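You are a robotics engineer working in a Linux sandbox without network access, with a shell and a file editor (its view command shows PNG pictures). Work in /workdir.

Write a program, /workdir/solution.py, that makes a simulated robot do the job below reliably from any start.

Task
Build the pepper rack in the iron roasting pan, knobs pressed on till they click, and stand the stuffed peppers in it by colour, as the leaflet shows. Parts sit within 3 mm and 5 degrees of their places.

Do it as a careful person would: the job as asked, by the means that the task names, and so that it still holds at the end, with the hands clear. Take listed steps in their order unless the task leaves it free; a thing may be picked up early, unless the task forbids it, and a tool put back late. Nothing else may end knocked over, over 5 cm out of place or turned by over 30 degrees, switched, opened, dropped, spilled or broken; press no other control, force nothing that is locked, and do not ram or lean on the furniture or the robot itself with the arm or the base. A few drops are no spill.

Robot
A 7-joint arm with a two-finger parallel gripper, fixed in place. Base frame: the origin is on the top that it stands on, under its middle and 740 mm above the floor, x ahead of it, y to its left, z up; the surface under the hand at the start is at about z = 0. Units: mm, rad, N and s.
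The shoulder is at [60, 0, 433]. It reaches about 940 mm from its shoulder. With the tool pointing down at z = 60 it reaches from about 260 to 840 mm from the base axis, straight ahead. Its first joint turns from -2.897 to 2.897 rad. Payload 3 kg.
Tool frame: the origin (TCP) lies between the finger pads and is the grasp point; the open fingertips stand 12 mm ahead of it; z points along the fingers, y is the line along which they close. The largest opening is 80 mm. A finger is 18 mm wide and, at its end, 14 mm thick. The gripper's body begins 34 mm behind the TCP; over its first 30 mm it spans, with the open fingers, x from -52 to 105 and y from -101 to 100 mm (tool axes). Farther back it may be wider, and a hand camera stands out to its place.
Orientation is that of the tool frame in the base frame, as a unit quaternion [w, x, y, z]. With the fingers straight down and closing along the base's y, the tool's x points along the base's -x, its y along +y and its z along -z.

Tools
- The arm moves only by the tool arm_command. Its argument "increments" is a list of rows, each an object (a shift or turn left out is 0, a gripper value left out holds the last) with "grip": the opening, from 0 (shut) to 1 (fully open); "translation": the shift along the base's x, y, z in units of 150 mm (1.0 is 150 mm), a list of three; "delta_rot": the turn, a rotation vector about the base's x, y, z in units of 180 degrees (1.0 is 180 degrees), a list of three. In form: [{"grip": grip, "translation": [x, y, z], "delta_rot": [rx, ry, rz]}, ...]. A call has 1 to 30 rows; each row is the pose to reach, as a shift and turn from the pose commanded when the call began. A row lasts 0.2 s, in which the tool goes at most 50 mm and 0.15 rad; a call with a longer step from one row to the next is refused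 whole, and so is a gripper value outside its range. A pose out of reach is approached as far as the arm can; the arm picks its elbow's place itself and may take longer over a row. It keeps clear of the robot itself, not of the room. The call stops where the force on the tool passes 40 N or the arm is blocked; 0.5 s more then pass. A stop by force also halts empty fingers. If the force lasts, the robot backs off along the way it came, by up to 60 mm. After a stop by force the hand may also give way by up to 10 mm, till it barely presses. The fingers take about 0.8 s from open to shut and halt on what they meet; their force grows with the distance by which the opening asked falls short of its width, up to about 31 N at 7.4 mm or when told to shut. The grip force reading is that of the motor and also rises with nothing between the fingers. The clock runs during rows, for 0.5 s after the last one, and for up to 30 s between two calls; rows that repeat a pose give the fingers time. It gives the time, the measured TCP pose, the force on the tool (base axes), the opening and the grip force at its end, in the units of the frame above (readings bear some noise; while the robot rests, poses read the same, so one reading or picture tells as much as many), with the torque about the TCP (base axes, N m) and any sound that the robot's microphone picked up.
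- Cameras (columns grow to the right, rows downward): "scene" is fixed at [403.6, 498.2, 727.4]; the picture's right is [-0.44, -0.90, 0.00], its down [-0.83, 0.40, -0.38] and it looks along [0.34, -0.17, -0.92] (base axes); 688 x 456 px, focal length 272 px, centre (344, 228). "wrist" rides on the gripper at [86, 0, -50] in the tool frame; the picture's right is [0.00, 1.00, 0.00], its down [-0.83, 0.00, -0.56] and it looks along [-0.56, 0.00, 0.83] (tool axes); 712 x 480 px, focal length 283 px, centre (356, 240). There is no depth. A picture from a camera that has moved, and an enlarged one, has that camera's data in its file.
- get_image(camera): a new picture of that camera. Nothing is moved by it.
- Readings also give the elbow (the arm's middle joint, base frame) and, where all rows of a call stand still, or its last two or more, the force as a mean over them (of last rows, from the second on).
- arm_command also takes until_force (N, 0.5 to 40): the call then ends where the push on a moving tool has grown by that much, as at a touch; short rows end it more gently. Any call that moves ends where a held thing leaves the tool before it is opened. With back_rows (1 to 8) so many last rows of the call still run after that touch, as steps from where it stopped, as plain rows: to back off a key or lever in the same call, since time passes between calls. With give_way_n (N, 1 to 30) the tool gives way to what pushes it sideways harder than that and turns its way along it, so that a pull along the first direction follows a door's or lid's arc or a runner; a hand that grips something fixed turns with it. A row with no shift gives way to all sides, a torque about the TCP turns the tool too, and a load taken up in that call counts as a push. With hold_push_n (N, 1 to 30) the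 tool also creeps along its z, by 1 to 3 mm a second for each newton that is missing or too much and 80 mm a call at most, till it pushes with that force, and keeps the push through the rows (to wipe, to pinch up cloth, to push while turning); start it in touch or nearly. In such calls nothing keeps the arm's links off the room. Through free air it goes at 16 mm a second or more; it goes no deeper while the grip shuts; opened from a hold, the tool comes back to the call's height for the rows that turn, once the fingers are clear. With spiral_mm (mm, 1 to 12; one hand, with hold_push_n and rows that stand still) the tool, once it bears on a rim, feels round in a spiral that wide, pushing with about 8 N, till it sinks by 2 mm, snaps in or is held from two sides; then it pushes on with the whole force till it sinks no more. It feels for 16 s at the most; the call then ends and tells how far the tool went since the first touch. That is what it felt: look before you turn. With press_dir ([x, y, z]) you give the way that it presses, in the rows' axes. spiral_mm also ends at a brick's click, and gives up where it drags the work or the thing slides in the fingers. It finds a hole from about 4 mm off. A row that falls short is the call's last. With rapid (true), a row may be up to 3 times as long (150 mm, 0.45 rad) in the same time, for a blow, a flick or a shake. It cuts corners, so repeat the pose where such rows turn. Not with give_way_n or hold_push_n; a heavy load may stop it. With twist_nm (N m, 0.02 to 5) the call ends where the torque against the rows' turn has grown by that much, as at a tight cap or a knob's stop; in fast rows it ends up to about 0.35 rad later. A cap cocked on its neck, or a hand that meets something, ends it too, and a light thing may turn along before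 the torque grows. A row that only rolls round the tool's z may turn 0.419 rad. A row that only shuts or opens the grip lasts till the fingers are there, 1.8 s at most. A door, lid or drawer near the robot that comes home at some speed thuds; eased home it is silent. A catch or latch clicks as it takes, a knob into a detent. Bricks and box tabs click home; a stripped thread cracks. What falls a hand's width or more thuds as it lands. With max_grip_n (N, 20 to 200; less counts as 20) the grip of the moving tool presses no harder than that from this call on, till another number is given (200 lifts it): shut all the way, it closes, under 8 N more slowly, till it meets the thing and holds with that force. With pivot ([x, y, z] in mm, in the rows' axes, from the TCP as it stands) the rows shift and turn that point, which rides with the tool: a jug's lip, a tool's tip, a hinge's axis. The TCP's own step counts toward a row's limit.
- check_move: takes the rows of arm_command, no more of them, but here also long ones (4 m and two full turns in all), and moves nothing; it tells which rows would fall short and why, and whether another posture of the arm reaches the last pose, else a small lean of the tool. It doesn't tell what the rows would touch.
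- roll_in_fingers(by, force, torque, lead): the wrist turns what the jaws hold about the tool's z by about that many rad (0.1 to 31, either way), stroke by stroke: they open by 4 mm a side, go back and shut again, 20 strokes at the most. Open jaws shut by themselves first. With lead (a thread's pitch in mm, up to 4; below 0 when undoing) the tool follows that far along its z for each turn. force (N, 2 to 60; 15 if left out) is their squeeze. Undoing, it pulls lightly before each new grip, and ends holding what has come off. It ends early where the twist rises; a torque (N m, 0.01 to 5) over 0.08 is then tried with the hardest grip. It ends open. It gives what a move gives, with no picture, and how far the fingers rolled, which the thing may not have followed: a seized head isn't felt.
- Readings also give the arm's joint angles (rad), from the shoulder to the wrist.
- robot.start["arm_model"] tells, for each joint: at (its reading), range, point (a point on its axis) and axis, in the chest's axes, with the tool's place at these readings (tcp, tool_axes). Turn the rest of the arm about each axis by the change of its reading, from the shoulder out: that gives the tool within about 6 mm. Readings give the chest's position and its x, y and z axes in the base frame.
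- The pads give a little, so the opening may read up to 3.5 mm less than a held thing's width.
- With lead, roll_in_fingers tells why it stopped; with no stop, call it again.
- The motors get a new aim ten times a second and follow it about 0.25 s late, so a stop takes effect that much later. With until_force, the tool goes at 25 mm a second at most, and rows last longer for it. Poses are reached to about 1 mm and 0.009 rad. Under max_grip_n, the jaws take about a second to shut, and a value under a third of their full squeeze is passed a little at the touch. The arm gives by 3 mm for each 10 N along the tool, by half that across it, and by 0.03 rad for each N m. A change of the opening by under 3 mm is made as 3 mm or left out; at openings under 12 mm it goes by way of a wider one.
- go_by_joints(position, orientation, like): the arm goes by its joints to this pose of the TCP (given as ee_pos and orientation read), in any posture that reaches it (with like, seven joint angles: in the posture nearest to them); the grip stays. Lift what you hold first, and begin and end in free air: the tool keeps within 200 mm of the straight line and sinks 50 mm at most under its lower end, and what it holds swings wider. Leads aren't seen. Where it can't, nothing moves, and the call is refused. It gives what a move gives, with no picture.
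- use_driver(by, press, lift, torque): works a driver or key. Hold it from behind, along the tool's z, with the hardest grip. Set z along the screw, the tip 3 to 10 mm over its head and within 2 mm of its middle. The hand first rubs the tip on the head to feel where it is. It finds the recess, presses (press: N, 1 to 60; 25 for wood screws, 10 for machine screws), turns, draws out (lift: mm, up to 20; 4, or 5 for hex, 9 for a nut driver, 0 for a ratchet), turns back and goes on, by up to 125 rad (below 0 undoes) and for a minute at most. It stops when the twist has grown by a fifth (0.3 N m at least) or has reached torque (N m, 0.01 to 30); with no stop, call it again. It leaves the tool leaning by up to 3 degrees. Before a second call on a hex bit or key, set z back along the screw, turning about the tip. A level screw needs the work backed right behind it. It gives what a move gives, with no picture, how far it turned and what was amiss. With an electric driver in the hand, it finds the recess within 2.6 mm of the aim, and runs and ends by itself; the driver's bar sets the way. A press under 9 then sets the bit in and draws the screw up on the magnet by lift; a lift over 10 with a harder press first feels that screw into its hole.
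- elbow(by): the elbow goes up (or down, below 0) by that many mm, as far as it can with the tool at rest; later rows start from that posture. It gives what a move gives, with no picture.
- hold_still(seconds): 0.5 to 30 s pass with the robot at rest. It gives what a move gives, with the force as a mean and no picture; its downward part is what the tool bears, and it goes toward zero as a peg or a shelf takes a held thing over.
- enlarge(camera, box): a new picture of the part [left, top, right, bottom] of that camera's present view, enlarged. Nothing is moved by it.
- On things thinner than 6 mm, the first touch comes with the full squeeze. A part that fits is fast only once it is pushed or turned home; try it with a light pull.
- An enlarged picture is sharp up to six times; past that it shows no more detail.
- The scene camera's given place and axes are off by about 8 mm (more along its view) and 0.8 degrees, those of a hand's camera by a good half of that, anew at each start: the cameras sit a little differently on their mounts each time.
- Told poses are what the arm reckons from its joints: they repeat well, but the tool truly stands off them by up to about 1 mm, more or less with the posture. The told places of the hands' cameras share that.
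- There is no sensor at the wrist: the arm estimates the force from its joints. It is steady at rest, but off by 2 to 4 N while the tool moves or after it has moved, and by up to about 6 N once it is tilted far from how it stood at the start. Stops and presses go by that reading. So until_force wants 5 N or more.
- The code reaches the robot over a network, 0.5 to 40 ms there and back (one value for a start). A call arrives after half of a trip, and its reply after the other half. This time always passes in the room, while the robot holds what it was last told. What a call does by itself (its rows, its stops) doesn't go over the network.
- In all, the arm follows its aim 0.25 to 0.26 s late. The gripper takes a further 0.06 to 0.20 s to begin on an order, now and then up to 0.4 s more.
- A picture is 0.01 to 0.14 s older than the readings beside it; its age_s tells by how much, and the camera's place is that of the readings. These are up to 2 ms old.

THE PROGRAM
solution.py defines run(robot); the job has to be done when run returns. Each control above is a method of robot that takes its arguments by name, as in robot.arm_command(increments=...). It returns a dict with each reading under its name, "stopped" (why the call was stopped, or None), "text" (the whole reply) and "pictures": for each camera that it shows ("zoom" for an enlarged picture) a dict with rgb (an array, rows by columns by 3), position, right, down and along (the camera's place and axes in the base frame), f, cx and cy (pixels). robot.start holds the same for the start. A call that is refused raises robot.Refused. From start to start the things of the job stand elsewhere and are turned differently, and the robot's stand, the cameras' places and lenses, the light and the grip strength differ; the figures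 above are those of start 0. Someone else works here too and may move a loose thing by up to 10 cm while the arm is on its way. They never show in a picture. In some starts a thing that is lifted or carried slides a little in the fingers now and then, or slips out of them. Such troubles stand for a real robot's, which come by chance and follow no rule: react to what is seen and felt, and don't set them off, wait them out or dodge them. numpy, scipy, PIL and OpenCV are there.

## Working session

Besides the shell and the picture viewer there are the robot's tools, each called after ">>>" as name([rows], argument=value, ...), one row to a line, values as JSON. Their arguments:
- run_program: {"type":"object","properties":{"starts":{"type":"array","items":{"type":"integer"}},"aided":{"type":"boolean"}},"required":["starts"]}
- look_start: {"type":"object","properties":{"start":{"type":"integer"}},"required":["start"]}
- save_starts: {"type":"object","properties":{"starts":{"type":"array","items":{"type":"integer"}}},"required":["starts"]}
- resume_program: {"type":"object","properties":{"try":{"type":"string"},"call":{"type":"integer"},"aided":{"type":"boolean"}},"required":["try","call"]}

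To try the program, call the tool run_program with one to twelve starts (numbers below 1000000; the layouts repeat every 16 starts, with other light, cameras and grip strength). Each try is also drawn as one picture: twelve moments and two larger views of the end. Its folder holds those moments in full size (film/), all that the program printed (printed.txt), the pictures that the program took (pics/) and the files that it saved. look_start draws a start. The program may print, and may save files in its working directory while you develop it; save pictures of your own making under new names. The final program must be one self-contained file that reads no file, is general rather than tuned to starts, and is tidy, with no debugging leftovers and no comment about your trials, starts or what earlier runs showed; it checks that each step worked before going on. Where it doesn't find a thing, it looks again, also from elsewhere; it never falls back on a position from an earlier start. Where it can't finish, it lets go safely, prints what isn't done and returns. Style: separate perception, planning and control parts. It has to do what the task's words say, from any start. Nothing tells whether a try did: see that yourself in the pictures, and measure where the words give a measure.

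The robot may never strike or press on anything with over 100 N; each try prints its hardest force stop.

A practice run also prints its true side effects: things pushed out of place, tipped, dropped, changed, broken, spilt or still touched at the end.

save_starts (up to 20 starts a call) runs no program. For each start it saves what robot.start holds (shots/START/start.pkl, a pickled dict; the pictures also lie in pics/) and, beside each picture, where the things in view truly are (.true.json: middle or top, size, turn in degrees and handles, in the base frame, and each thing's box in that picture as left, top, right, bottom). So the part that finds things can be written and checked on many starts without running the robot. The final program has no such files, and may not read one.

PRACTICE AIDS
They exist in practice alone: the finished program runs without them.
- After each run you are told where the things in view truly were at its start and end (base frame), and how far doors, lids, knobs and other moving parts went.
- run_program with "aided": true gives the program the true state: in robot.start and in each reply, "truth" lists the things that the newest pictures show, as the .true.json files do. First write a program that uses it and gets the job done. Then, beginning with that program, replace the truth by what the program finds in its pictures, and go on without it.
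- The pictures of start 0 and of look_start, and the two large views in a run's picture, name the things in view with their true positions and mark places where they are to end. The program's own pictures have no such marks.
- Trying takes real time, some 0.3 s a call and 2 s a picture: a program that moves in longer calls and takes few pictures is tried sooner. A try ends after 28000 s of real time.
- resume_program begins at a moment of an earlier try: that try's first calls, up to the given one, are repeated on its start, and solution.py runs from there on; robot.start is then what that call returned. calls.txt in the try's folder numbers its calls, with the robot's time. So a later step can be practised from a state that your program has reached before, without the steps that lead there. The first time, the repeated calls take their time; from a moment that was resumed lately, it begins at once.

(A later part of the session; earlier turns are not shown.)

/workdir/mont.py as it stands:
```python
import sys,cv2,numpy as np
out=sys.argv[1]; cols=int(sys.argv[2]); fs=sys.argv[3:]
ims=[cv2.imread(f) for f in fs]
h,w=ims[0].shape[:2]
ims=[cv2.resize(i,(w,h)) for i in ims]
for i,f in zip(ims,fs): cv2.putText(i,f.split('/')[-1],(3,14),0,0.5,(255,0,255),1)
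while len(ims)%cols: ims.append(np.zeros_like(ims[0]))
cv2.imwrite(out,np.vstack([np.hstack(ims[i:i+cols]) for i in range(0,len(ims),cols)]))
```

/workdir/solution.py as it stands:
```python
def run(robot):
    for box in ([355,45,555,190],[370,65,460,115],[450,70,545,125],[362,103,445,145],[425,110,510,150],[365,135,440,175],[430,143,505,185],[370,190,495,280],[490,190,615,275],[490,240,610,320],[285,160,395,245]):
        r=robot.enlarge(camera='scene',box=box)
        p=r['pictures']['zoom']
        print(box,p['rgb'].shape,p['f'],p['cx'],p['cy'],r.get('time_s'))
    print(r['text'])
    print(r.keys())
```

View /workdir/m0.png

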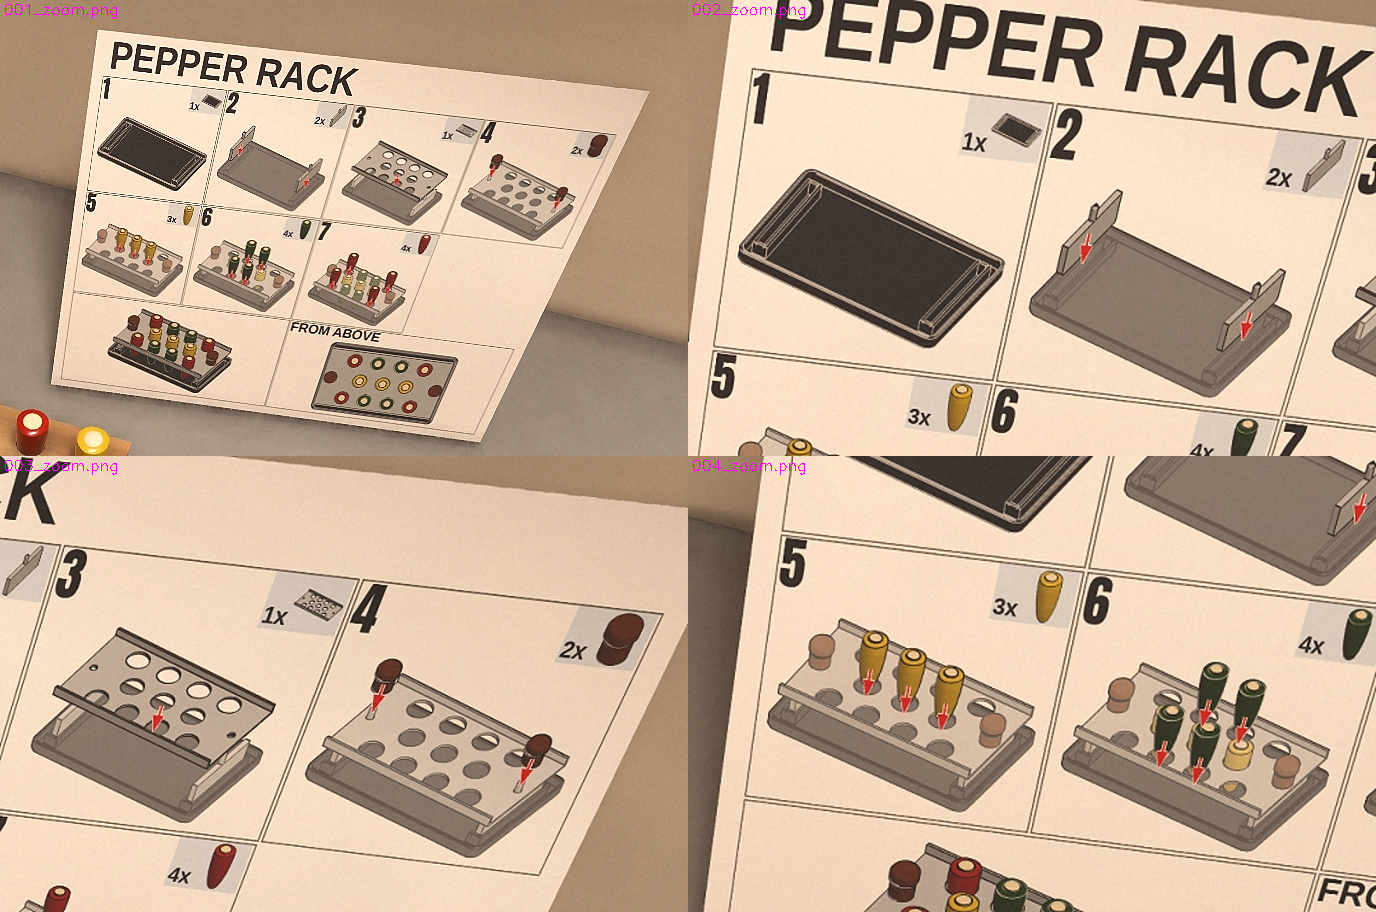

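View /workdir/m1.png

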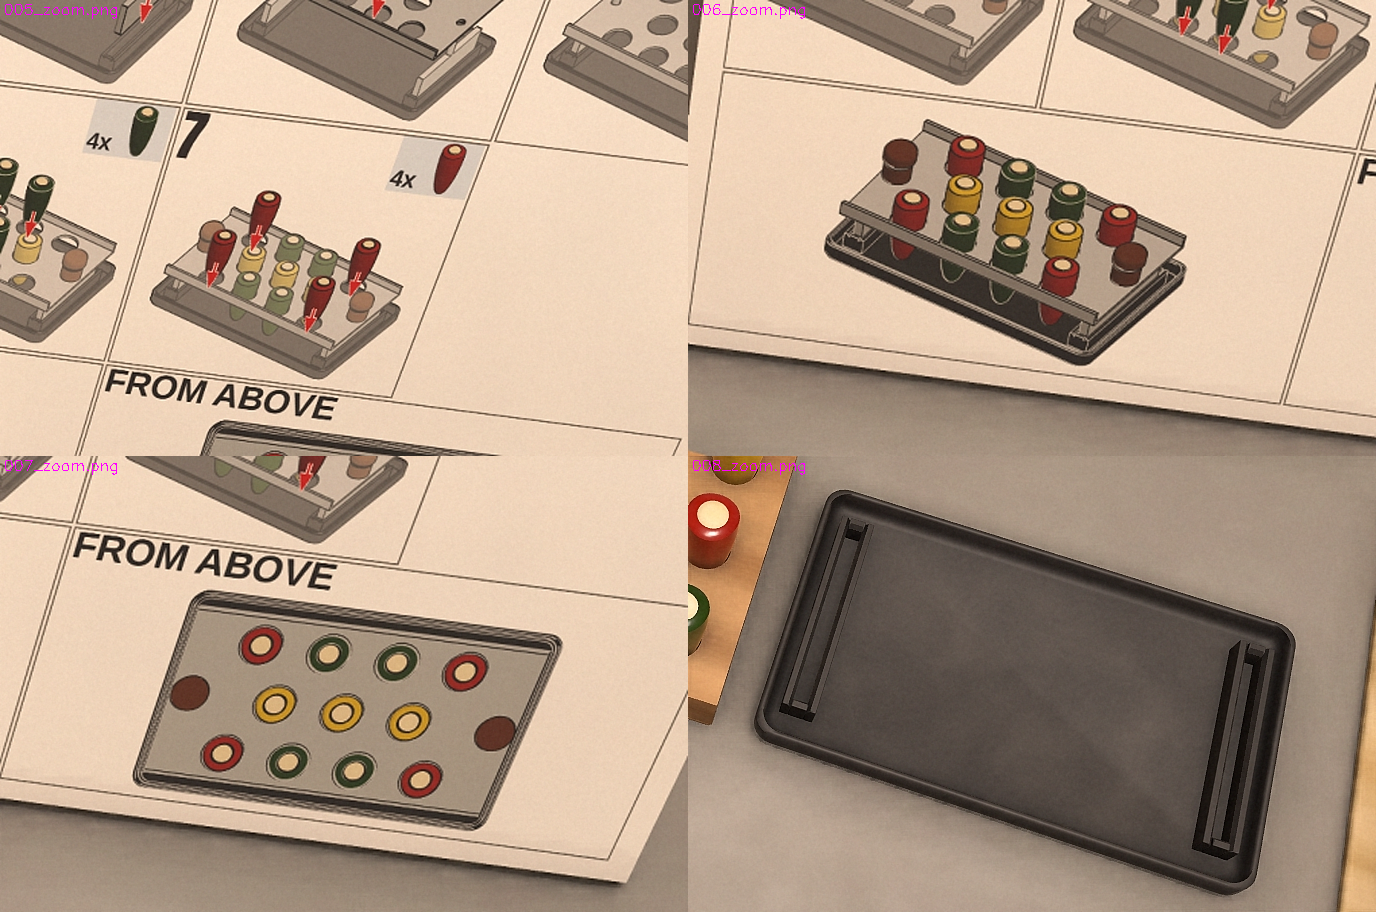

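View /workdir/m2.png

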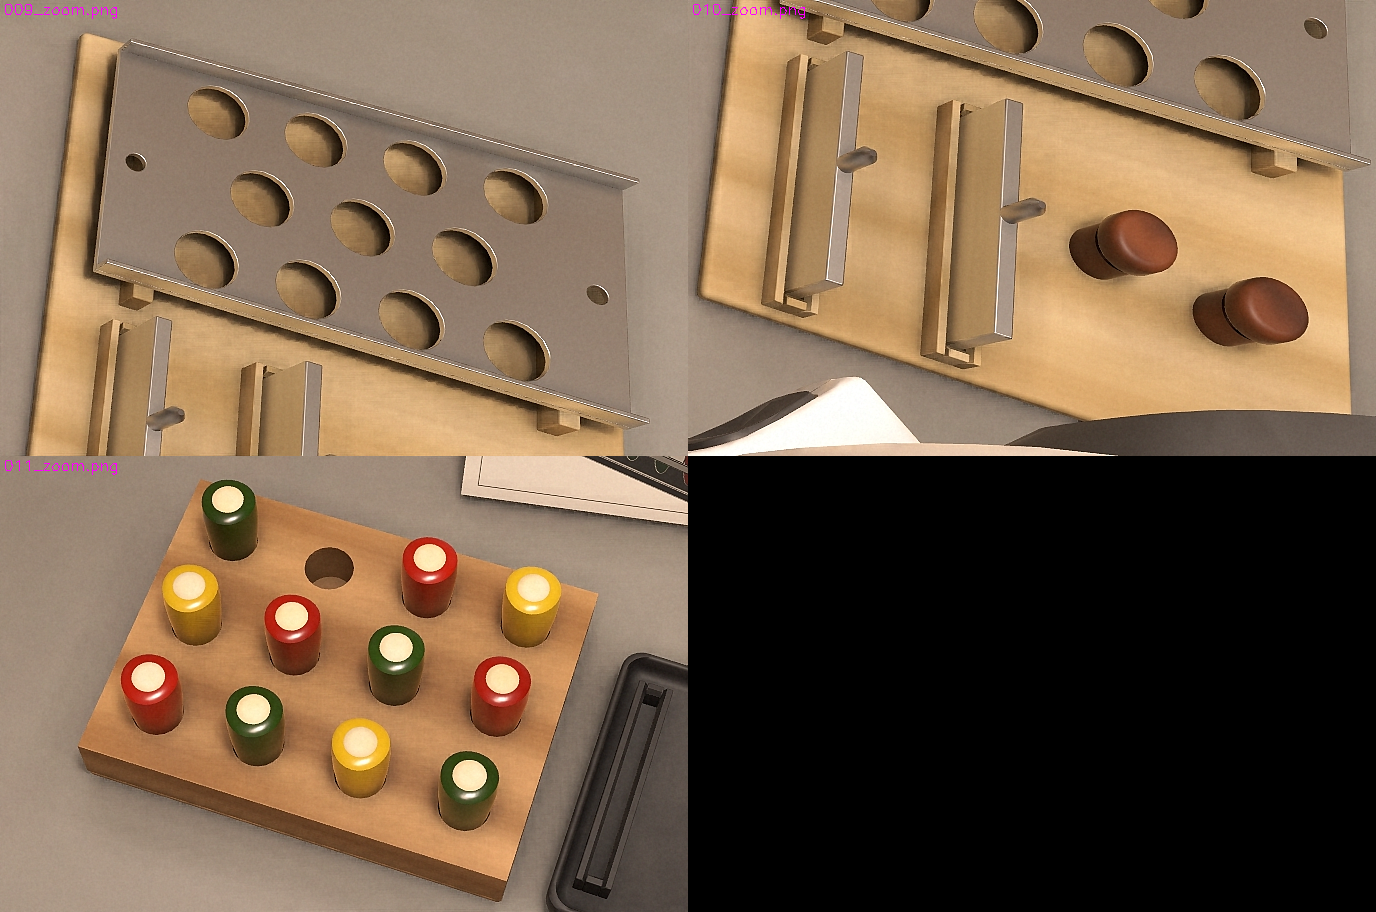

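```bash
mkdir -p /workdir/dev; cd /workdir; cat > dev/exp_lib.py <<'E'
import numpy as np, time, pickle
from scipy.spatial.transform import Rotation as Rot
def q2R(q): return Rot.from_quat([q[1],q[2],q[3],q[0]]).as_matrix()
def Rz(a): return Rot.from_rotvec([0,0,a]).as_matrix()
R0=np.diag([-1.,1,-1])
def toolR(yaw,lean=0.):
    return Rz(yaw)@Rot.from_rotvec([0,-lean,0]).as_matrix()@R0
class Arm:
    def __init__(s,robot):
        s.r=robot; s.last=robot.start
        s.p=np.array(robot.start['ee_pos']); s.R=q2R(robot.start['orientation']); s.log=[]
    def rows(s,p,R,step=45,grip=None,settle=0):
        d=np.array(p,float)-s.p; w=Rot.from_matrix(R@s.R.T).as_rotvec()
        n=max(1,int(np.ceil(max(np.linalg.norm(d)/step,np.linalg.norm(w)/0.14))))
        rows=[dict(translation=list(d*k/n/150),delta_rot=list(w*k/n/np.pi)) for k in range(1,n+1)]
        rows+=[dict(rows[-1]) for _ in range(settle)]
        if grip is not None:
            for r in rows: r['grip']=grip/80
        return rows
    def go(s,p,R=None,step=45,grip=None,settle=0,tag='',**kw):
        R=s.R if R is None else R
        t=time.time()
        r=s.r.arm_command(increments=s.rows(p,R,step,grip,settle),**kw)
        s.last=r
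        if r['stopped']: s.p=np.array(r['ee_pos']); s.R=q2R(r['orientation'])
        else: s.p=np.array(p,float); s.R=R
        print(tag,'want',np.round(p,1),'got',r['ee_pos'],'rot err',np.round(Rot.from_matrix(q2R(r['orientation'])@R.T).as_rotvec(),4),'F',r['wrist_force'],'w',r['gripper_width'],r['finger_force'],'t',r['time_s'],'stop',r['stopped'],'wall',round(time.time()-t,1))
        return r
    def keep(s,tag,r):
        s.log.append((tag,{k:(dict((c,dict(p)) for c,p in v.items()) if k=='pictures' else v) for k,v in r.items()}))
    def save(s): pickle.dump(s.log,open('log.pkl','wb'))
E
cat dev/exp_lib.py > solution.py; cat >> solution.py <<'E'
def run(robot):
    a=Arm(robot)
    print(robot.start.get('truth'))
    def view(tag,c,yaw,lean,dist):
        R=toolR(yaw,lean)
        cam=np.array(c)-dist*(R@np.array([-0.56,0,0.83]))
        p=cam-R@np.array([86,0,-50])
        r=a.go(p,R,settle=2,tag=tag); a.keep(tag,r); return r
    d=np.radians
    r=view('pan',[543,153,0],d(0),d(-20),300)
    print(r['text']); print(r.keys(), r['pictures'].keys())
    t=time.time()
    r=robot.get_image(camera='wrist'); print(r['text'],r.keys(),time.time()-t)
    t=time.time()
    r=robot.enlarge(camera='wrist',box=[178,120,534,360]); print(r['text'],r.keys(),time.time()-t); a.keep('panz',r)
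    t=time.time()
    r=robot.hold_still(seconds=0.5); print(r['text'],r.keys(),time.time()-t)
    t=time.time()
    r=robot.check_move(increments=a.rows([842,358,70],toolR(d(23)),step=400)); print(r['text'],r.keys(),time.time()-t)
    for yaw in (45,-45,-100):
        view('pan',[543,153,0],d(yaw),d(-20),300)
    for yaw in (-100,-45,0,45):
        view('plate',[393,-153,22],d(yaw),d(-20),300)
    for yaw in (45,0,-45):
        view('leg',[330,0,40],d(yaw),d(-10),230)
    a.go([500,150,300],toolR(0))
    for yaw in (-45,0,45,90):
        view('pep',[743,339,70],d(yaw),d(0),280)
    a.save()
E
```

```text
(no output)
```

>>> run_program(starts=[0], aided=true)

```text
start 0: the program ran to its end; ended at 38 s after 20 calls; force stops 0; side effects: none; picture: runs/003_start0/film.png
truly, at the start (base frame, mm): iron roasting pan middle [543.0, 153.0, 10.0], turned -136.0 degrees; rack leg middle [361.0, 28.0, 38.0], turned -135.0 degrees; rack leg middle [312.0, -22.0, 38.0], turned -135.0 degrees; holed plate middle [393.0, -153.0, 29.0], turned -135.0 degrees; stuffed pepper middle [763.0, 438.0, 40.0], turned -135.0 degrees; stuffed pepper middle [763.0, 358.0, 40.0], turned -135.0 degrees; stuffed pepper middle [684.0, 279.0, 40.0], turned -135.0 degrees; stuffed pepper middle [763.0, 279.0, 40.0], turned -135.0 degrees; stuffed pepper middle [723.0, 398.0, 40.0], turned -135.0 degrees; stuffed pepper middle [644.0, 319.0, 40.0], turned -135.0 degrees; stuffed pepper middle [842.0, 358.0, 40.0], turned -135.0 degrees; stuffed pepper middle [723.0, 319.0, 40.0], turned -135.0 degrees; stuffed pepper middle [684.0, 358.0, 40.0], turned -135.0 degrees; stuffed pepper middle [803.0, 398.0, 40.0], turned -135.0 degrees; stuffed pepper middle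 [723.0, 240.0, 40.0], turned -135.0 degrees; wooden knob middle [275.0, -76.0, 24.0], turned -110.0 degrees
truly, at the end (base frame, mm): iron roasting pan middle [543.0, 153.0, 10.0], turned -136.0 degrees; rack leg middle [361.0, 28.0, 38.0], turned -135.0 degrees; rack leg middle [312.0, -22.0, 38.0], turned -135.0 degrees; holed plate middle [393.0, -153.0, 29.0], turned -135.0 degrees; stuffed pepper middle [763.0, 438.0, 40.0], turned -135.0 degrees; stuffed pepper middle [763.0, 358.0, 40.0], turned -135.0 degrees; stuffed pepper middle [684.0, 279.0, 40.0], turned -135.0 degrees; stuffed pepper middle [763.0, 279.0, 40.0], turned -135.0 degrees; stuffed pepper middle [723.0, 398.0, 40.0], turned -135.0 degrees; stuffed pepper middle [644.0, 319.0, 40.0], turned -135.0 degrees; stuffed pepper middle [842.0, 358.0, 40.0], turned -135.0 degrees; stuffed pepper middle [723.0, 319.0, 40.0], turned -135.0 degrees; stuffed pepper middle [684.0, 358.0, 40.0], turned -135.0 degrees; stuffed pepper middle [803.0, 398.0, 40.0], turned -135.0 degrees; stuffed pepper middle [723.0, 240.0, 40.0], turned -135.0 degrees; wooden knob middle [275.0, -76.0, 24.0], turned -110.0 degrees
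, 'chest position', 'chest axes', 'truth', 'pictures']) 0.4374966621398926
would fall short: row 4 (row 4: the arm is stretched; short by 85.0 mm and 0.122 rad; no clear posture reaches the last pose from here) dict_keys(['stopped', 'text', 'would fall short', 'truth', 'pictures']) 0.28511714935302734
pan want [536.6 146.6 215. ] got [536.9, 146.4, 215.4] rot err [ 0.0009 -0.0006 -0.0018] F [-1.8, -0.7, 0.0] w 80.2 0.1 t 5.5 stop None wall 1.0
pan want [536.6 159.4 215. ] got [536.9, 159.4, 215.2] rot err [-0.0012 -0.0005 -0.    ] F [-2.5, -0.8, -0.6] w 80.2 0.0 t 8.8 stop None wall 1.8
pan want [544.6 161.9 215. ] got [544.8, 161.6, 215.2] rot err [-0.0021  0.0037 -0.0002] F [-1.1, -0.5, -0.3] w 80.2 0.0 t 11.2 stop None wall 1.8
plate want [ 394.6 -144.1  237. ] got [394.3, -144.5, 237.0] rot err [-0.0019  0.0034  0.001 ] F [0.2, 0.4, 0.8] w 80.2 0.1 t 13.7 stop None wall 1.3
plate want [ 386.6 -146.6  237. ] got [386.5, -146.7, 237.1] rot err [ 0.0039  0.0017 -0.0004] F [-2.0, 0.2, -0.5] w 80.2 0.0 t 16.0 stop None wall 0.9
plate want [ 384. -153.  237.] got [384.4, -153.3, 237.1] rot err [0.0023 0.0026 0.0016] F [-0.6, 0.6, -0.5] w 80.2 0.0 t 18.1 stop None wall 1.2
plate want [ 386.6 -159.4  237. ] got [386.6, -159.4, 237.1] rot err [ 0.0009 -0.0049  0.0006] F [-1.5, -0.5, -1.4] w 80.2 0.2 t 20.2 stop None wall 1.6
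leg want [317.5 -12.5 186.2] got [317.8, -12.6, 186.1] rot err [-0.0001 -0.0033  0.0001] F [0.1, -1.8, 0.7] w 80.2 0.1 t 22.5 stop None wall 1.6
leg want [312.3   0.  186.2] got [312.5, 0.1, 185.8] rot err [-0.0016  0.0037  0.0042] F [-0.7, -2.8, 0.2] w 80.2 0.0 t 24.6 stop None wall 1.5
leg want [317.5  12.5 186.2] got [316.5, 10.5, 185.9] rot err [ 0.0027 -0.0004  0.1398] F [-0.6, -2.4, 0.4] w 80.2 0.0 t 26.3 stop None wall 1.5
 want [500 150 300] got [499.0, 147.6, 300.0] rot err [-0.026   0.002   0.1442] F [-1.2, -1.8, -0.8] w 80.2 0.1 t 28.2 stop None wall 1.3
pep want [692.9 389.1 252.4] got [692.3, 387.1, 252.1] rot err [-0.0173  0.0158  0.1337] F [-0.8, -1.2, -0.3] w 80.2 0.1 t 31.2 stop None wall 2.2
pep want [672.2 339.  252.4] got [670.9, 336.6, 251.9] rot err [-0.02    0.002   0.1321] F [-0.6, -0.4, 1.4] w 80.2 0.1 t 33.3 stop None wall 1.6
pep want [692.9 288.9 252.4] got [692.4, 286.9, 252.1] rot err [-0.0154 -0.0151  0.1347] F [-1.9, -1.0, 0.7] w 80.2 0.1 t 35.5 stop None wall 1.4
pep want [743.  268.2 252.4] got [742.0, 265.8, 252.2] rot err [-0.     -0.0198  0.1373] F [-1.8, -0.7, -0.8] w 80.2 0.1 t 37.6 stop None wall 1.0
```

```bash
ls /workdir/runs/*/ | tail -20
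```

```text
/workdir/runs/002_start0/:
calls.txt
film
film.png
pics
printed.txt
solution.py

/workdir/runs/003_start0/:
calls.txt
film
film.png
log.pkl
pics
printed.txt
solution.py
```

```bash
cd /workdir/runs/003_start0; cut -c1-400 printed.txt | head -70; ls pics; python3 -c "
import pickle
L=pickle.load(open('log.pkl','rb'))
for t,r in L[9:13]: print(t,r['text'],'\n')
"
```

```text
[{'name': 'iron roasting pan', 'centre': [543.0, 153.0, 10.0], 'size': [270.0, 160.0, 20.0], 'yaw': -136.0, 'tilt': 0, 'foot_top_z': [0.0, 20.0]}, {'name': 'rack leg', 'centre': [361.0, 28.0, 38.0], 'size': [8.0, 110.0, 60.0], 'yaw': -135.0, 'tilt': 0, 'foot_top_z': [8.0, 68.0]}, {'name': 'rack leg', 'centre': [312.0, -22.0, 38.0], 'size': [8.0, 110.0, 60.0], 'yaw': -135.0, 'tilt': 0, 'foot_top_z'
pan want [534. 153. 215.] got [534.0, 152.4, 214.7] rot err [-0.0023  0.0029 -0.0016] F [-2.3, 0.1, 1.5] w 80.2 0.1 t 2.3 stop None wall 1.0
time_s: 2.3
ee_pos: [534.0, 152.4, 214.7]
orientation: [-0.175, 0.001, 0.984, -0.001]
wrist_force: [-2.3, 0.1, 1.5]
mean force: [-1.76, -0.58, 1.17]
moment: [0.25, -0.23, 0.17]
gripper_width: 80.2
finger_force: 0.1
joint angles: [0.51, 0.375, -0.23, 2.138, 0.213, 0.991, 0.133]
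elbow: [235.1, 76.1, 697.9]
joints allow a turn about the tool's z of: [2.443, -4.538]
chest position: [0.0, -0.2, 433.0]
chest axes: [[1.0, -0.0001, 0.0], [0.0001, 1.0, 0.0], [0.0, 0.0, 1.0]]
dict_keys(['stopped', 'text', 'time_s', 'ee_pos', 'orientation', 'wrist_force', 'mean force', 'moment', 'gripper_width', 'finger_force', 'joint angles', 'elbow', "joints allow a turn about the tool's z of", 'chest position', 'chest axes', 'truth', 'pictures']) dict_keys([])
taken dict_keys(['stopped', 'text', 'taken', 'truth', 'pictures']) 0.6960062980651855
2.00 times; it has an f, cx and cy of its own dict_keys(['stopped', 'text', '2.00 times; it has an f, cx and cy of its own', 'truth', 'pictures']) 0.5133686065673828
time_s: 3.4
ee_pos: [533.9, 152.7, 214.8]
orientation: [-0.175, 0.001, 0.984, -0.001]
wrist_force: [-2.4, 0.0, 1.4]
mean force: [-2.32, 0.01, 1.5]
moment: [0.25, -0.22, 0.17]
gripper_width: 80.2
finger_force: 0.0
joint angles: [0.51, 0.374, -0.23, 2.14, 0.213, 0.99, 0.133]
elbow: [235.1, 76.1, 697.9]
chest position: [0.0, -0.2, 433.0]
chest axes: [[1.0, 0.0, 0.0], [0.0, 1.0, 0.0], [0.0, 0.0, 1.0]] dict_keys(['stopped', 'text', 'time_s', 'ee_pos', 'orientation', 'wrist_force', 'mean force', 'moment', 'gripper_width', 'finger_force', 'joint angles', 'elbow', 'chest position', 'chest axes', 'truth', 'pictures']) 0.4374966621398926
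would fall short: row 4 (row 4: the arm is stretched; short by 85.0 mm and 0.122 rad; no clear posture reaches the last pose from here) dict_keys(['stopped', 'text', 'would fall short', 'truth', 'pictures']) 0.28511714935302734
pan want [536.6 146.6 215. ] got [536.9, 146.4, 215.4] rot err [ 0.0009 -0.0006 -0.0018] F [-1.8, -0.7, 0.0] w 80.2 0.1 t 5.5 stop None wall 1.0
pan want [536.6 159.4 215. ] got [536.9, 159.4, 215.2] rot err [-0.0012 -0.0005 -0.    ] F [-2.5, -0.8, -0.6] w 80.2 0.0 t 8.8 stop None wall 1.8
pan want [544.6 161.9 215. ] got [544.8, 161.6, 215.2] rot err [-0.0021  0.0037 -0.0002] F [-1.1, -0.5, -0.3] w 80.2 0.0 t 11.2 stop None wall 1.8
plate want [ 394.6 -144.1  237. ] got [394.3, -144.5, 237.0] rot err [-0.0019  0.0034  0.001 ] F [0.2, 0.4, 0.8] w 80.2 0.1 t 13.7 stop None wall 1.3
plate want [ 386.6 -146.6  237. ] got [386.5, -146.7, 237.1] rot err [ 0.0039  0.0017 -0.0004] F [-2.0, 0.2, -0.5] w 80.2 0.0 t 16.0 stop None wall 0.9
plate want [ 384. -153.  237.] got [384.4, -153.3, 237.1] rot err [0.0023 0.0026 0.0016] F [-0.6, 0.6, -0.5] w 80.2 0.0 t 18.1 stop None wall 1.2
plate want [ 386.6 -159.4  237. ] got [386.6, -159.4, 237.1] rot err [ 0.0009 -0.0049  0.0006] F [-1.5, -0.5, -1.4] w 80.2 0.2 t 20.2 stop None wall 1.6
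leg want [317.5 -12.5 186.2] got [317.8, -12.6, 186.1] rot err [-0.0001 -0.0033  0.0001] F [0.1, -1.8, 0.7] w 80.2 0.1 t 22.5 stop None wall 1.6
leg want [312.3   0.  186.2] got [312.5, 0.1, 185.8] rot err [-0.0016  0.0037  0.0042] F [-0.7, -2.8, 0.2] w 80.2 0.0 t 24.6 stop None wall 1.5
leg want [317.5  12.5 186.2] got [316.5, 10.5, 185.9] rot err [ 0.0027 -0.0004  0.1398] F [-0.6, -2.4, 0.4] w 80.2 0.0 t 26.3 stop None wall 1.5
 want [500 150 300] got [499.0, 147.6, 300.0] rot err [-0.026   0.002   0.1442] F [-1.2, -1.8, -0.8] w 80.2 0.1 t 28.2 stop None wall 1.3
pep want [692.9 389.1 252.4] got [692.3, 387.1, 252.1] rot err [-0.0173  0.0158  0.1337] F [-0.8, -1.2, -0.3] w 80.2 0.1 t 31.2 stop None wall 2.2
pep want [672.2 339.  252.4] got [670.9, 336.6, 251.9] rot err [-0.02    0.002   0.1321] F [-0.6, -0.4, 1.4] w 80.2 0.1 t 33.3 stop None wall 1.6
pep want [692.9 288.9 252.4] got [692.4, 286.9, 252.1] rot err [-0.0154 -0.0151  0.1347] F [-1.9, -1.0, 0.7] w 80.2 0.1 t 35.5 stop None wall 1.4
pep want [743.  268.2 252.4] got [742.0, 265.8, 252.2] rot err [-0.     -0.0198  0.1373] F [-1.8, -0.7, -0.8] w 80.2 0.1 t 37.6 stop None wall 1.0
000_scene.json
000_scene.png
000_wrist.json
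000_wrist.png
002_wrist.json
002_wrist.png
003_zoom.json
003_zoom.png
leg time_s: 22.5
ee_pos: [317.8, -12.6, 186.1]
orientation: [-0.079, -0.381, 0.92, -0.034]
wrist_force: [0.1, -1.8, 0.7]
mean force: [-0.16, -1.66, 0.46]
moment: [0.39, 0.09, 0.2]
gripper_width: 80.2
finger_force: 0.1
joint angles: [0.761, -0.23, -0.96, 3.032, -0.794, 0.473, -0.211]
elbow: [87.9, -67.0, 752.1]
joints allow a turn about the tool's z of: [2.269, -1.222]
chest position: [0.0, -0.2, 433.0]
chest axes: [[1.0, 0.0, 0.0], [0.0, 1.0, 0.0], [0.0, 0.0, 1.0]] 

leg time_s: 24.6
ee_pos: [312.5, 0.1, 185.8]
orientation: [-0.089, -0.002, 0.996, -0.001]
wrist_force: [-0.7, -2.8, 0.2]
mean force: [-0.81, -2.75, 0.08]
moment: [0.34, -0.18, 0.13]
gripper_width: 80.2
finger_force: 0.0
joint angles: [0.902, -0.283, -1.119, 3.03, -0.627, 0.504, 0.41]
elbow: [85.1, -87.8, 747.1]
joints allow a turn about the tool's z of: [1.571, -0.873]
chest position: [0.0, -0.2, 433.0]
chest axes: [[1.0, 0.0, 0.0], [0.0, 1.0, 0.0], [0.0, 0.0, 1.0]] 

leg time_s: 26.3
ee_pos: [316.5, 10.5, 185.9]
orientation: [-0.083, 0.316, 0.945, 0.029]
wrist_force: [-0.6, -2.4, 0.4]
moment: [0.43, -0.25, 0.24]
gripper_width: 80.2
finger_force: 0.0
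joint angles: [1.04, -0.38, -1.353, 3.032, -0.717, 0.473, 1.066]
elbow: [78.0, -127.9, 732.8]
out of reach, approached as far as the arm can: row 6 (row 6: the arm would meet the robot's body; short by 2.0 mm and 0.14 rad)
joints allow a turn about the tool's z of: [0.873, 0.0]
chest position: [0.0, -0.2, 433.0]
chest axes: [[1.0, 0.0, 0.0], [0.0, 1.0, 0.0], [0.0, 0.0, 1.0]] 

pep time_s: 31.2
ee_pos: [692.3, 387.1, 252.1]
orientation: [-0.004, 0.32, 0.947, -0.011]
wrist_force: [-0.8, -1.2, -0.3]
mean force: [-0.64, -0.59, 0.08]
moment: [0.24, 0.05, 0.13]
gripper_width: 80.2
finger_force: 0.1
joint angles: [1.04, 0.972, -0.745, 1.271, 0.648, 1.161, 0.908]
elbow: [257.9, 226.9, 560.8]
joints allow a turn about the tool's z of: [1.222, -4.887]
chest position: [0.0, -0.2, 433.0]
chest axes: [[1.0, 0.0, 0.0], [0.0, 1.0, 0.0], [0.0, 0.0, 1.0]] 
```

```bash
cd /workdir; python3 - <<'E'
s=open('dev/exp_lib.py').read()
s=s.replace("if r['stopped']: s.p","short=[v for k,v in r.items() if k.startswith('out of reach')]\n        if short: print('SHORT',short)\n        if r['stopped'] or short: s.p")
s+='''    def shot(s,tag,box=None,cam='wrist'):
        r=s.r.get_image(camera=cam) if box is None else s.r.enlarge(camera=cam,box=[float(b) for b in box])
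        p=dict(list(r['pictures'].values())[0]); p['tag']=tag; p['ee_pos']=s.last['ee_pos']; p['orientation']=s.last['orientation']; p['width']=s.last['gripper_width']; p['truth']=r.get('truth'); p['joints']=s.last['joint angles']
        s.log.append(p); return p
    def zoom(s,tag,c,k,cam='wrist'):
        R=q2R(s.last['orientation']); o=np.array(s.last['ee_pos'])+R@[86,0,-50]
        v=np.array(c)-o; z=v@(R@[-0.563,0,0.8265]); u=356+282.8*(v@R[:,1])/z; w=240+282.8*(v@(R@[-0.8265,0,-0.563]))/z
        u=np.clip(u,356/k,712-356/k); w=np.clip(w,240/k,480-240/k)
        return s.shot(tag,[u-356/k,w-240/k,u+356/k,w+240/k])
    def hold(s,t=0.5):
        s.last=s.r.hold_still(seconds=t); return s.last
'''
open('dev/exp_lib.py','w').write(s)
E
cat dev/exp_lib.py > solution.py; cat >> solution.py <<'E'
def run(robot):
    a=Arm(robot)
    def view(tag,c,yaw,lean,dist,k=2):
        R=toolR(yaw,lean)
        cam=np.array(c)-dist*(R@np.array([-0.3,0,0.954]))
        p=cam-R@np.array([86,0,-50])
        r=a.go(p,R,settle=2,tag=tag); a.hold(); a.shot(tag); a.zoom(tag+'z',c,k)
    d=np.radians
    for yaw in (45,0,-45,-100):
        view('pan',[543,153,0],d(yaw),d(-10),280,2)
    for yaw in (-100,-45,0,45):
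        view('plate',[393,-153,22],d(yaw),d(-10),280,2)
    for yaw in (45,0,-45):
        view('leg',[330,0,40],d(yaw),d(10),280,2.5)
    a.go([500,150,300],toolR(0))
    for yaw in (-45,0,45,90):
        view('pep',[743,339,70],d(yaw),d(0),280,2)
    a.save()
E
```

```text
(no output)
```

>>> run_program(starts=[0], aided=true)

```text
start 0: the program ran to its end; ended at 48 s after 61 calls; force stops 0; side effects: none; picture: runs/004_start0/film.png
truly, at the start (base frame, mm): iron roasting pan middle [543.0, 153.0, 10.0], turned -136.0 degrees; rack leg middle [361.0, 28.0, 38.0], turned -135.0 degrees; rack leg middle [312.0, -22.0, 38.0], turned -135.0 degrees; holed plate middle [393.0, -153.0, 29.0], turned -135.0 degrees; stuffed pepper middle [763.0, 438.0, 40.0], turned -135.0 degrees; stuffed pepper middle [763.0, 358.0, 40.0], turned -135.0 degrees; stuffed pepper middle [684.0, 279.0, 40.0], turned -135.0 degrees; stuffed pepper middle [763.0, 279.0, 40.0], turned -135.0 degrees; stuffed pepper middle [723.0, 398.0, 40.0], turned -135.0 degrees; stuffed pepper middle [644.0, 319.0, 40.0], turned -135.0 degrees; stuffed pepper middle [842.0, 358.0, 40.0], turned -135.0 degrees; stuffed pepper middle [723.0, 319.0, 40.0], turned -135.0 degrees; stuffed pepper middle [684.0, 358.0, 40.0], turned -135.0 degrees; stuffed pepper middle [803.0, 398.0, 40.0], turned -135.0 degrees; stuffed pepper middle [723.0, 240.0, 40.0], turned -135.0 degrees; wooden knob middle [275.0, -76.0, 24.0], turned -110.0 degrees
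truly, at the end (base frame, mm): iron roasting pan middle [543.0, 153.0, 10.0], turned -136.0 degrees; rack leg middle [361.0, 28.0, 38.0], turned -135.0 degrees; rack leg middle [312.0, -22.0, 38.0], turned -135.0 degrees; holed plate middle [393.0, -153.0, 29.0], turned -135.0 degrees; stuffed pepper middle [763.0, 438.0, 40.0], turned -135.0 degrees; stuffed pepper middle [763.0, 358.0, 40.0], turned -135.0 degrees; stuffed pepper middle [684.0, 279.0, 40.0], turned -135.0 degrees; stuffed pepper middle [763.0, 279.0, 40.0], turned -135.0 degrees; stuffed pepper middle [723.0, 398.0, 40.0], turned -135.0 degrees; stuffed pepper middle [644.0, 319.0, 40.0], turned -135.0 degrees; stuffed pepper middle [842.0, 358.0, 40.0], turned -135.0 degrees; stuffed pepper middle [723.0, 319.0, 40.0], turned -135.0 degrees; stuffed pepper middle [684.0, 358.0, 40.0], turned -135.0 degrees; stuffed pepper middle [803.0, 398.0, 40.0], turned -135.0 degrees; stuffed pepper middle [723.0, 240.0, 40.0], turned -135.0 degrees; wooden knob middle [275.0, -76.0, 24.0], turned -110.0 degrees
one wall 1.8
pan want [582.7 153.  213.5] got [582.7, 153.5, 213.5] rot err [-0.0022 -0.0023 -0.0018] F [-1.4, 0.4, 1.0] w 80.2 0.1 t 5.7 stop None wall 1.4
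pan want [571.1 124.9 213.5] got [571.2, 125.1, 214.2] rot err [-0.0018 -0.0026  0.0009] F [-2.0, 0.1, -1.1] w 80.2 0.0 t 8.9 stop None wall 1.3
pan want [536.1 113.9 213.5] got [536.7, 113.9, 214.1] rot err [-0.0014 -0.0042 -0.0036] F [1.2, -1.2, -0.4] w 80.2 0.0 t 12.3 stop None wall 1.0
plate want [ 386.1 -192.1  235.5] got [385.6, -192.0, 236.0] rot err [-0.0014 -0.0042 -0.0036] F [-2.1, -0.3, -1.3] w 80.2 0.0 t 15.8 stop None wall 1.7
plate want [ 421.1 -181.1  235.5] got [421.4, -181.6, 235.7] rot err [ 0.0009 -0.0016  0.0026] F [-2.2, 0.0, -1.1] w 80.2 0.1 t 19.2 stop None wall 1.5
plate want [ 432.7 -153.   235.5] got [432.9, -153.1, 235.6] rot err [ 0.0038  0.0037 -0.0023] F [-1.3, -1.5, 0.2] w 80.2 0.1 t 22.4 stop None wall 1.4
plate want [ 421.1 -124.9  235.5] got [421.1, -124.4, 235.4] rot err [ 0.001  -0.0006 -0.0002] F [-1.0, -2.0, 0.9] w 80.2 0.2 t 25.6 stop None wall 1.2
SHORT ["row 3 (row 3: the arm would meet the robot's body; short by 8.0 mm and 0.017 rad)"]
leg want [304.7 -25.3 254.2] got [340.4, -56.1, 248.8] rot err [-0.0729  0.0752 -0.0031] F [-0.3, -1.8, -0.9] w 80.2 0.0 t 28.2 stop None wall 1.2
SHORT ["row 1 (row 1: the arm would meet the robot's body; short by 11.0 mm and 0.122 rad)"]
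leg want [294.3   0.  254.2] got [339.5, -54.8, 248.4] rot err [-0.0408  0.1001  0.7725] F [-1.5, -1.3, 0.2] w 80.2 0.0 t 29.9 stop None wall 0.6
SHORT ["row 1 (row 1: the arm would meet the robot's body; short by 7.0 mm and 0.122 rad)"]
leg want [304.7  25.3 254.2] got [340.1, -54.8, 248.8] rot err [-1.0000e-03  1.1770e-01  1.5532e+00] F [-1.2, -0.7, -0.1] w 80.2 0.1 t 31.7 stop None wall 0.7
 want [500 150 300] got [499.6, 150.6, 299.6] rot err [0.004 0.    0.002] F [-1.6, -2.0, 0.8] w 80.2 0.0 t 34.6 stop None wall 1.0
pep want [744.4 337.6 287.1] got [743.7, 338.1, 287.0] rot err [-0.0018  0.0008  0.0014] F [-0.4, -1.5, -0.7] w 80.2 0.0 t 36.9 stop None wall 1.4
pep want [745.  339.  287.1] got [744.1, 339.1, 287.1] rot err [-0.004 -0.002 -0.004] F [-1.3, -1.7, -0.7] w 80.2 0.0 t 40.1 stop None wall 1.2
pep want [744.4 340.4 287.1] got [744.1, 340.5, 286.7] rot err [ 0.0015 -0.0037  0.0023] F [-1.2, -1.6, 0.1] w 80.2 0.1 t 43.3 stop None wall 1.5
pep want [743.  341.  287.1] got [742.3, 341.9, 286.4] rot err [ 0.0014 -0.0014 -0.0028] F [-0.5, -1.1, 0.4] w 80.2 0.1 t 46.5 stop None wall 1.4
```

```bash
cd /workdir/runs/004_start0/pics; ls *.png | tr '\n' ' '; f=($(ls *.png | grep -v '^000')); M="python3 /workdir/mont.py"; $M /workdir/m0.png 2 ${f[@]:0:4};  $M /workdir/m1.png 2 ${f[@]:10:6}; $M /workdir/m2.png 2 ${f[@]:24:4}
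```

```text
000_scene.png 000_wrist.png 003_wrist.png 004_zoom.png 008_wrist.png 009_zoom.png 012_wrist.png 013_zoom.png 017_wrist.png 018_zoom.png 021_wrist.png 022_zoom.png 026_wrist.png 027_zoom.png 030_wrist.png 031_zoom.png 035_wrist.png 036_zoom.png 039_wrist.png 040_zoom.png 044_wrist.png 045_zoom.png 048_wrist.png 049_zoom.png 054_wrist.png 055_zoom.png 058_wrist.png 059_zoom.png 063_wrist.png 064_zoom.png 067_wrist.png 068_zoom.png 
```

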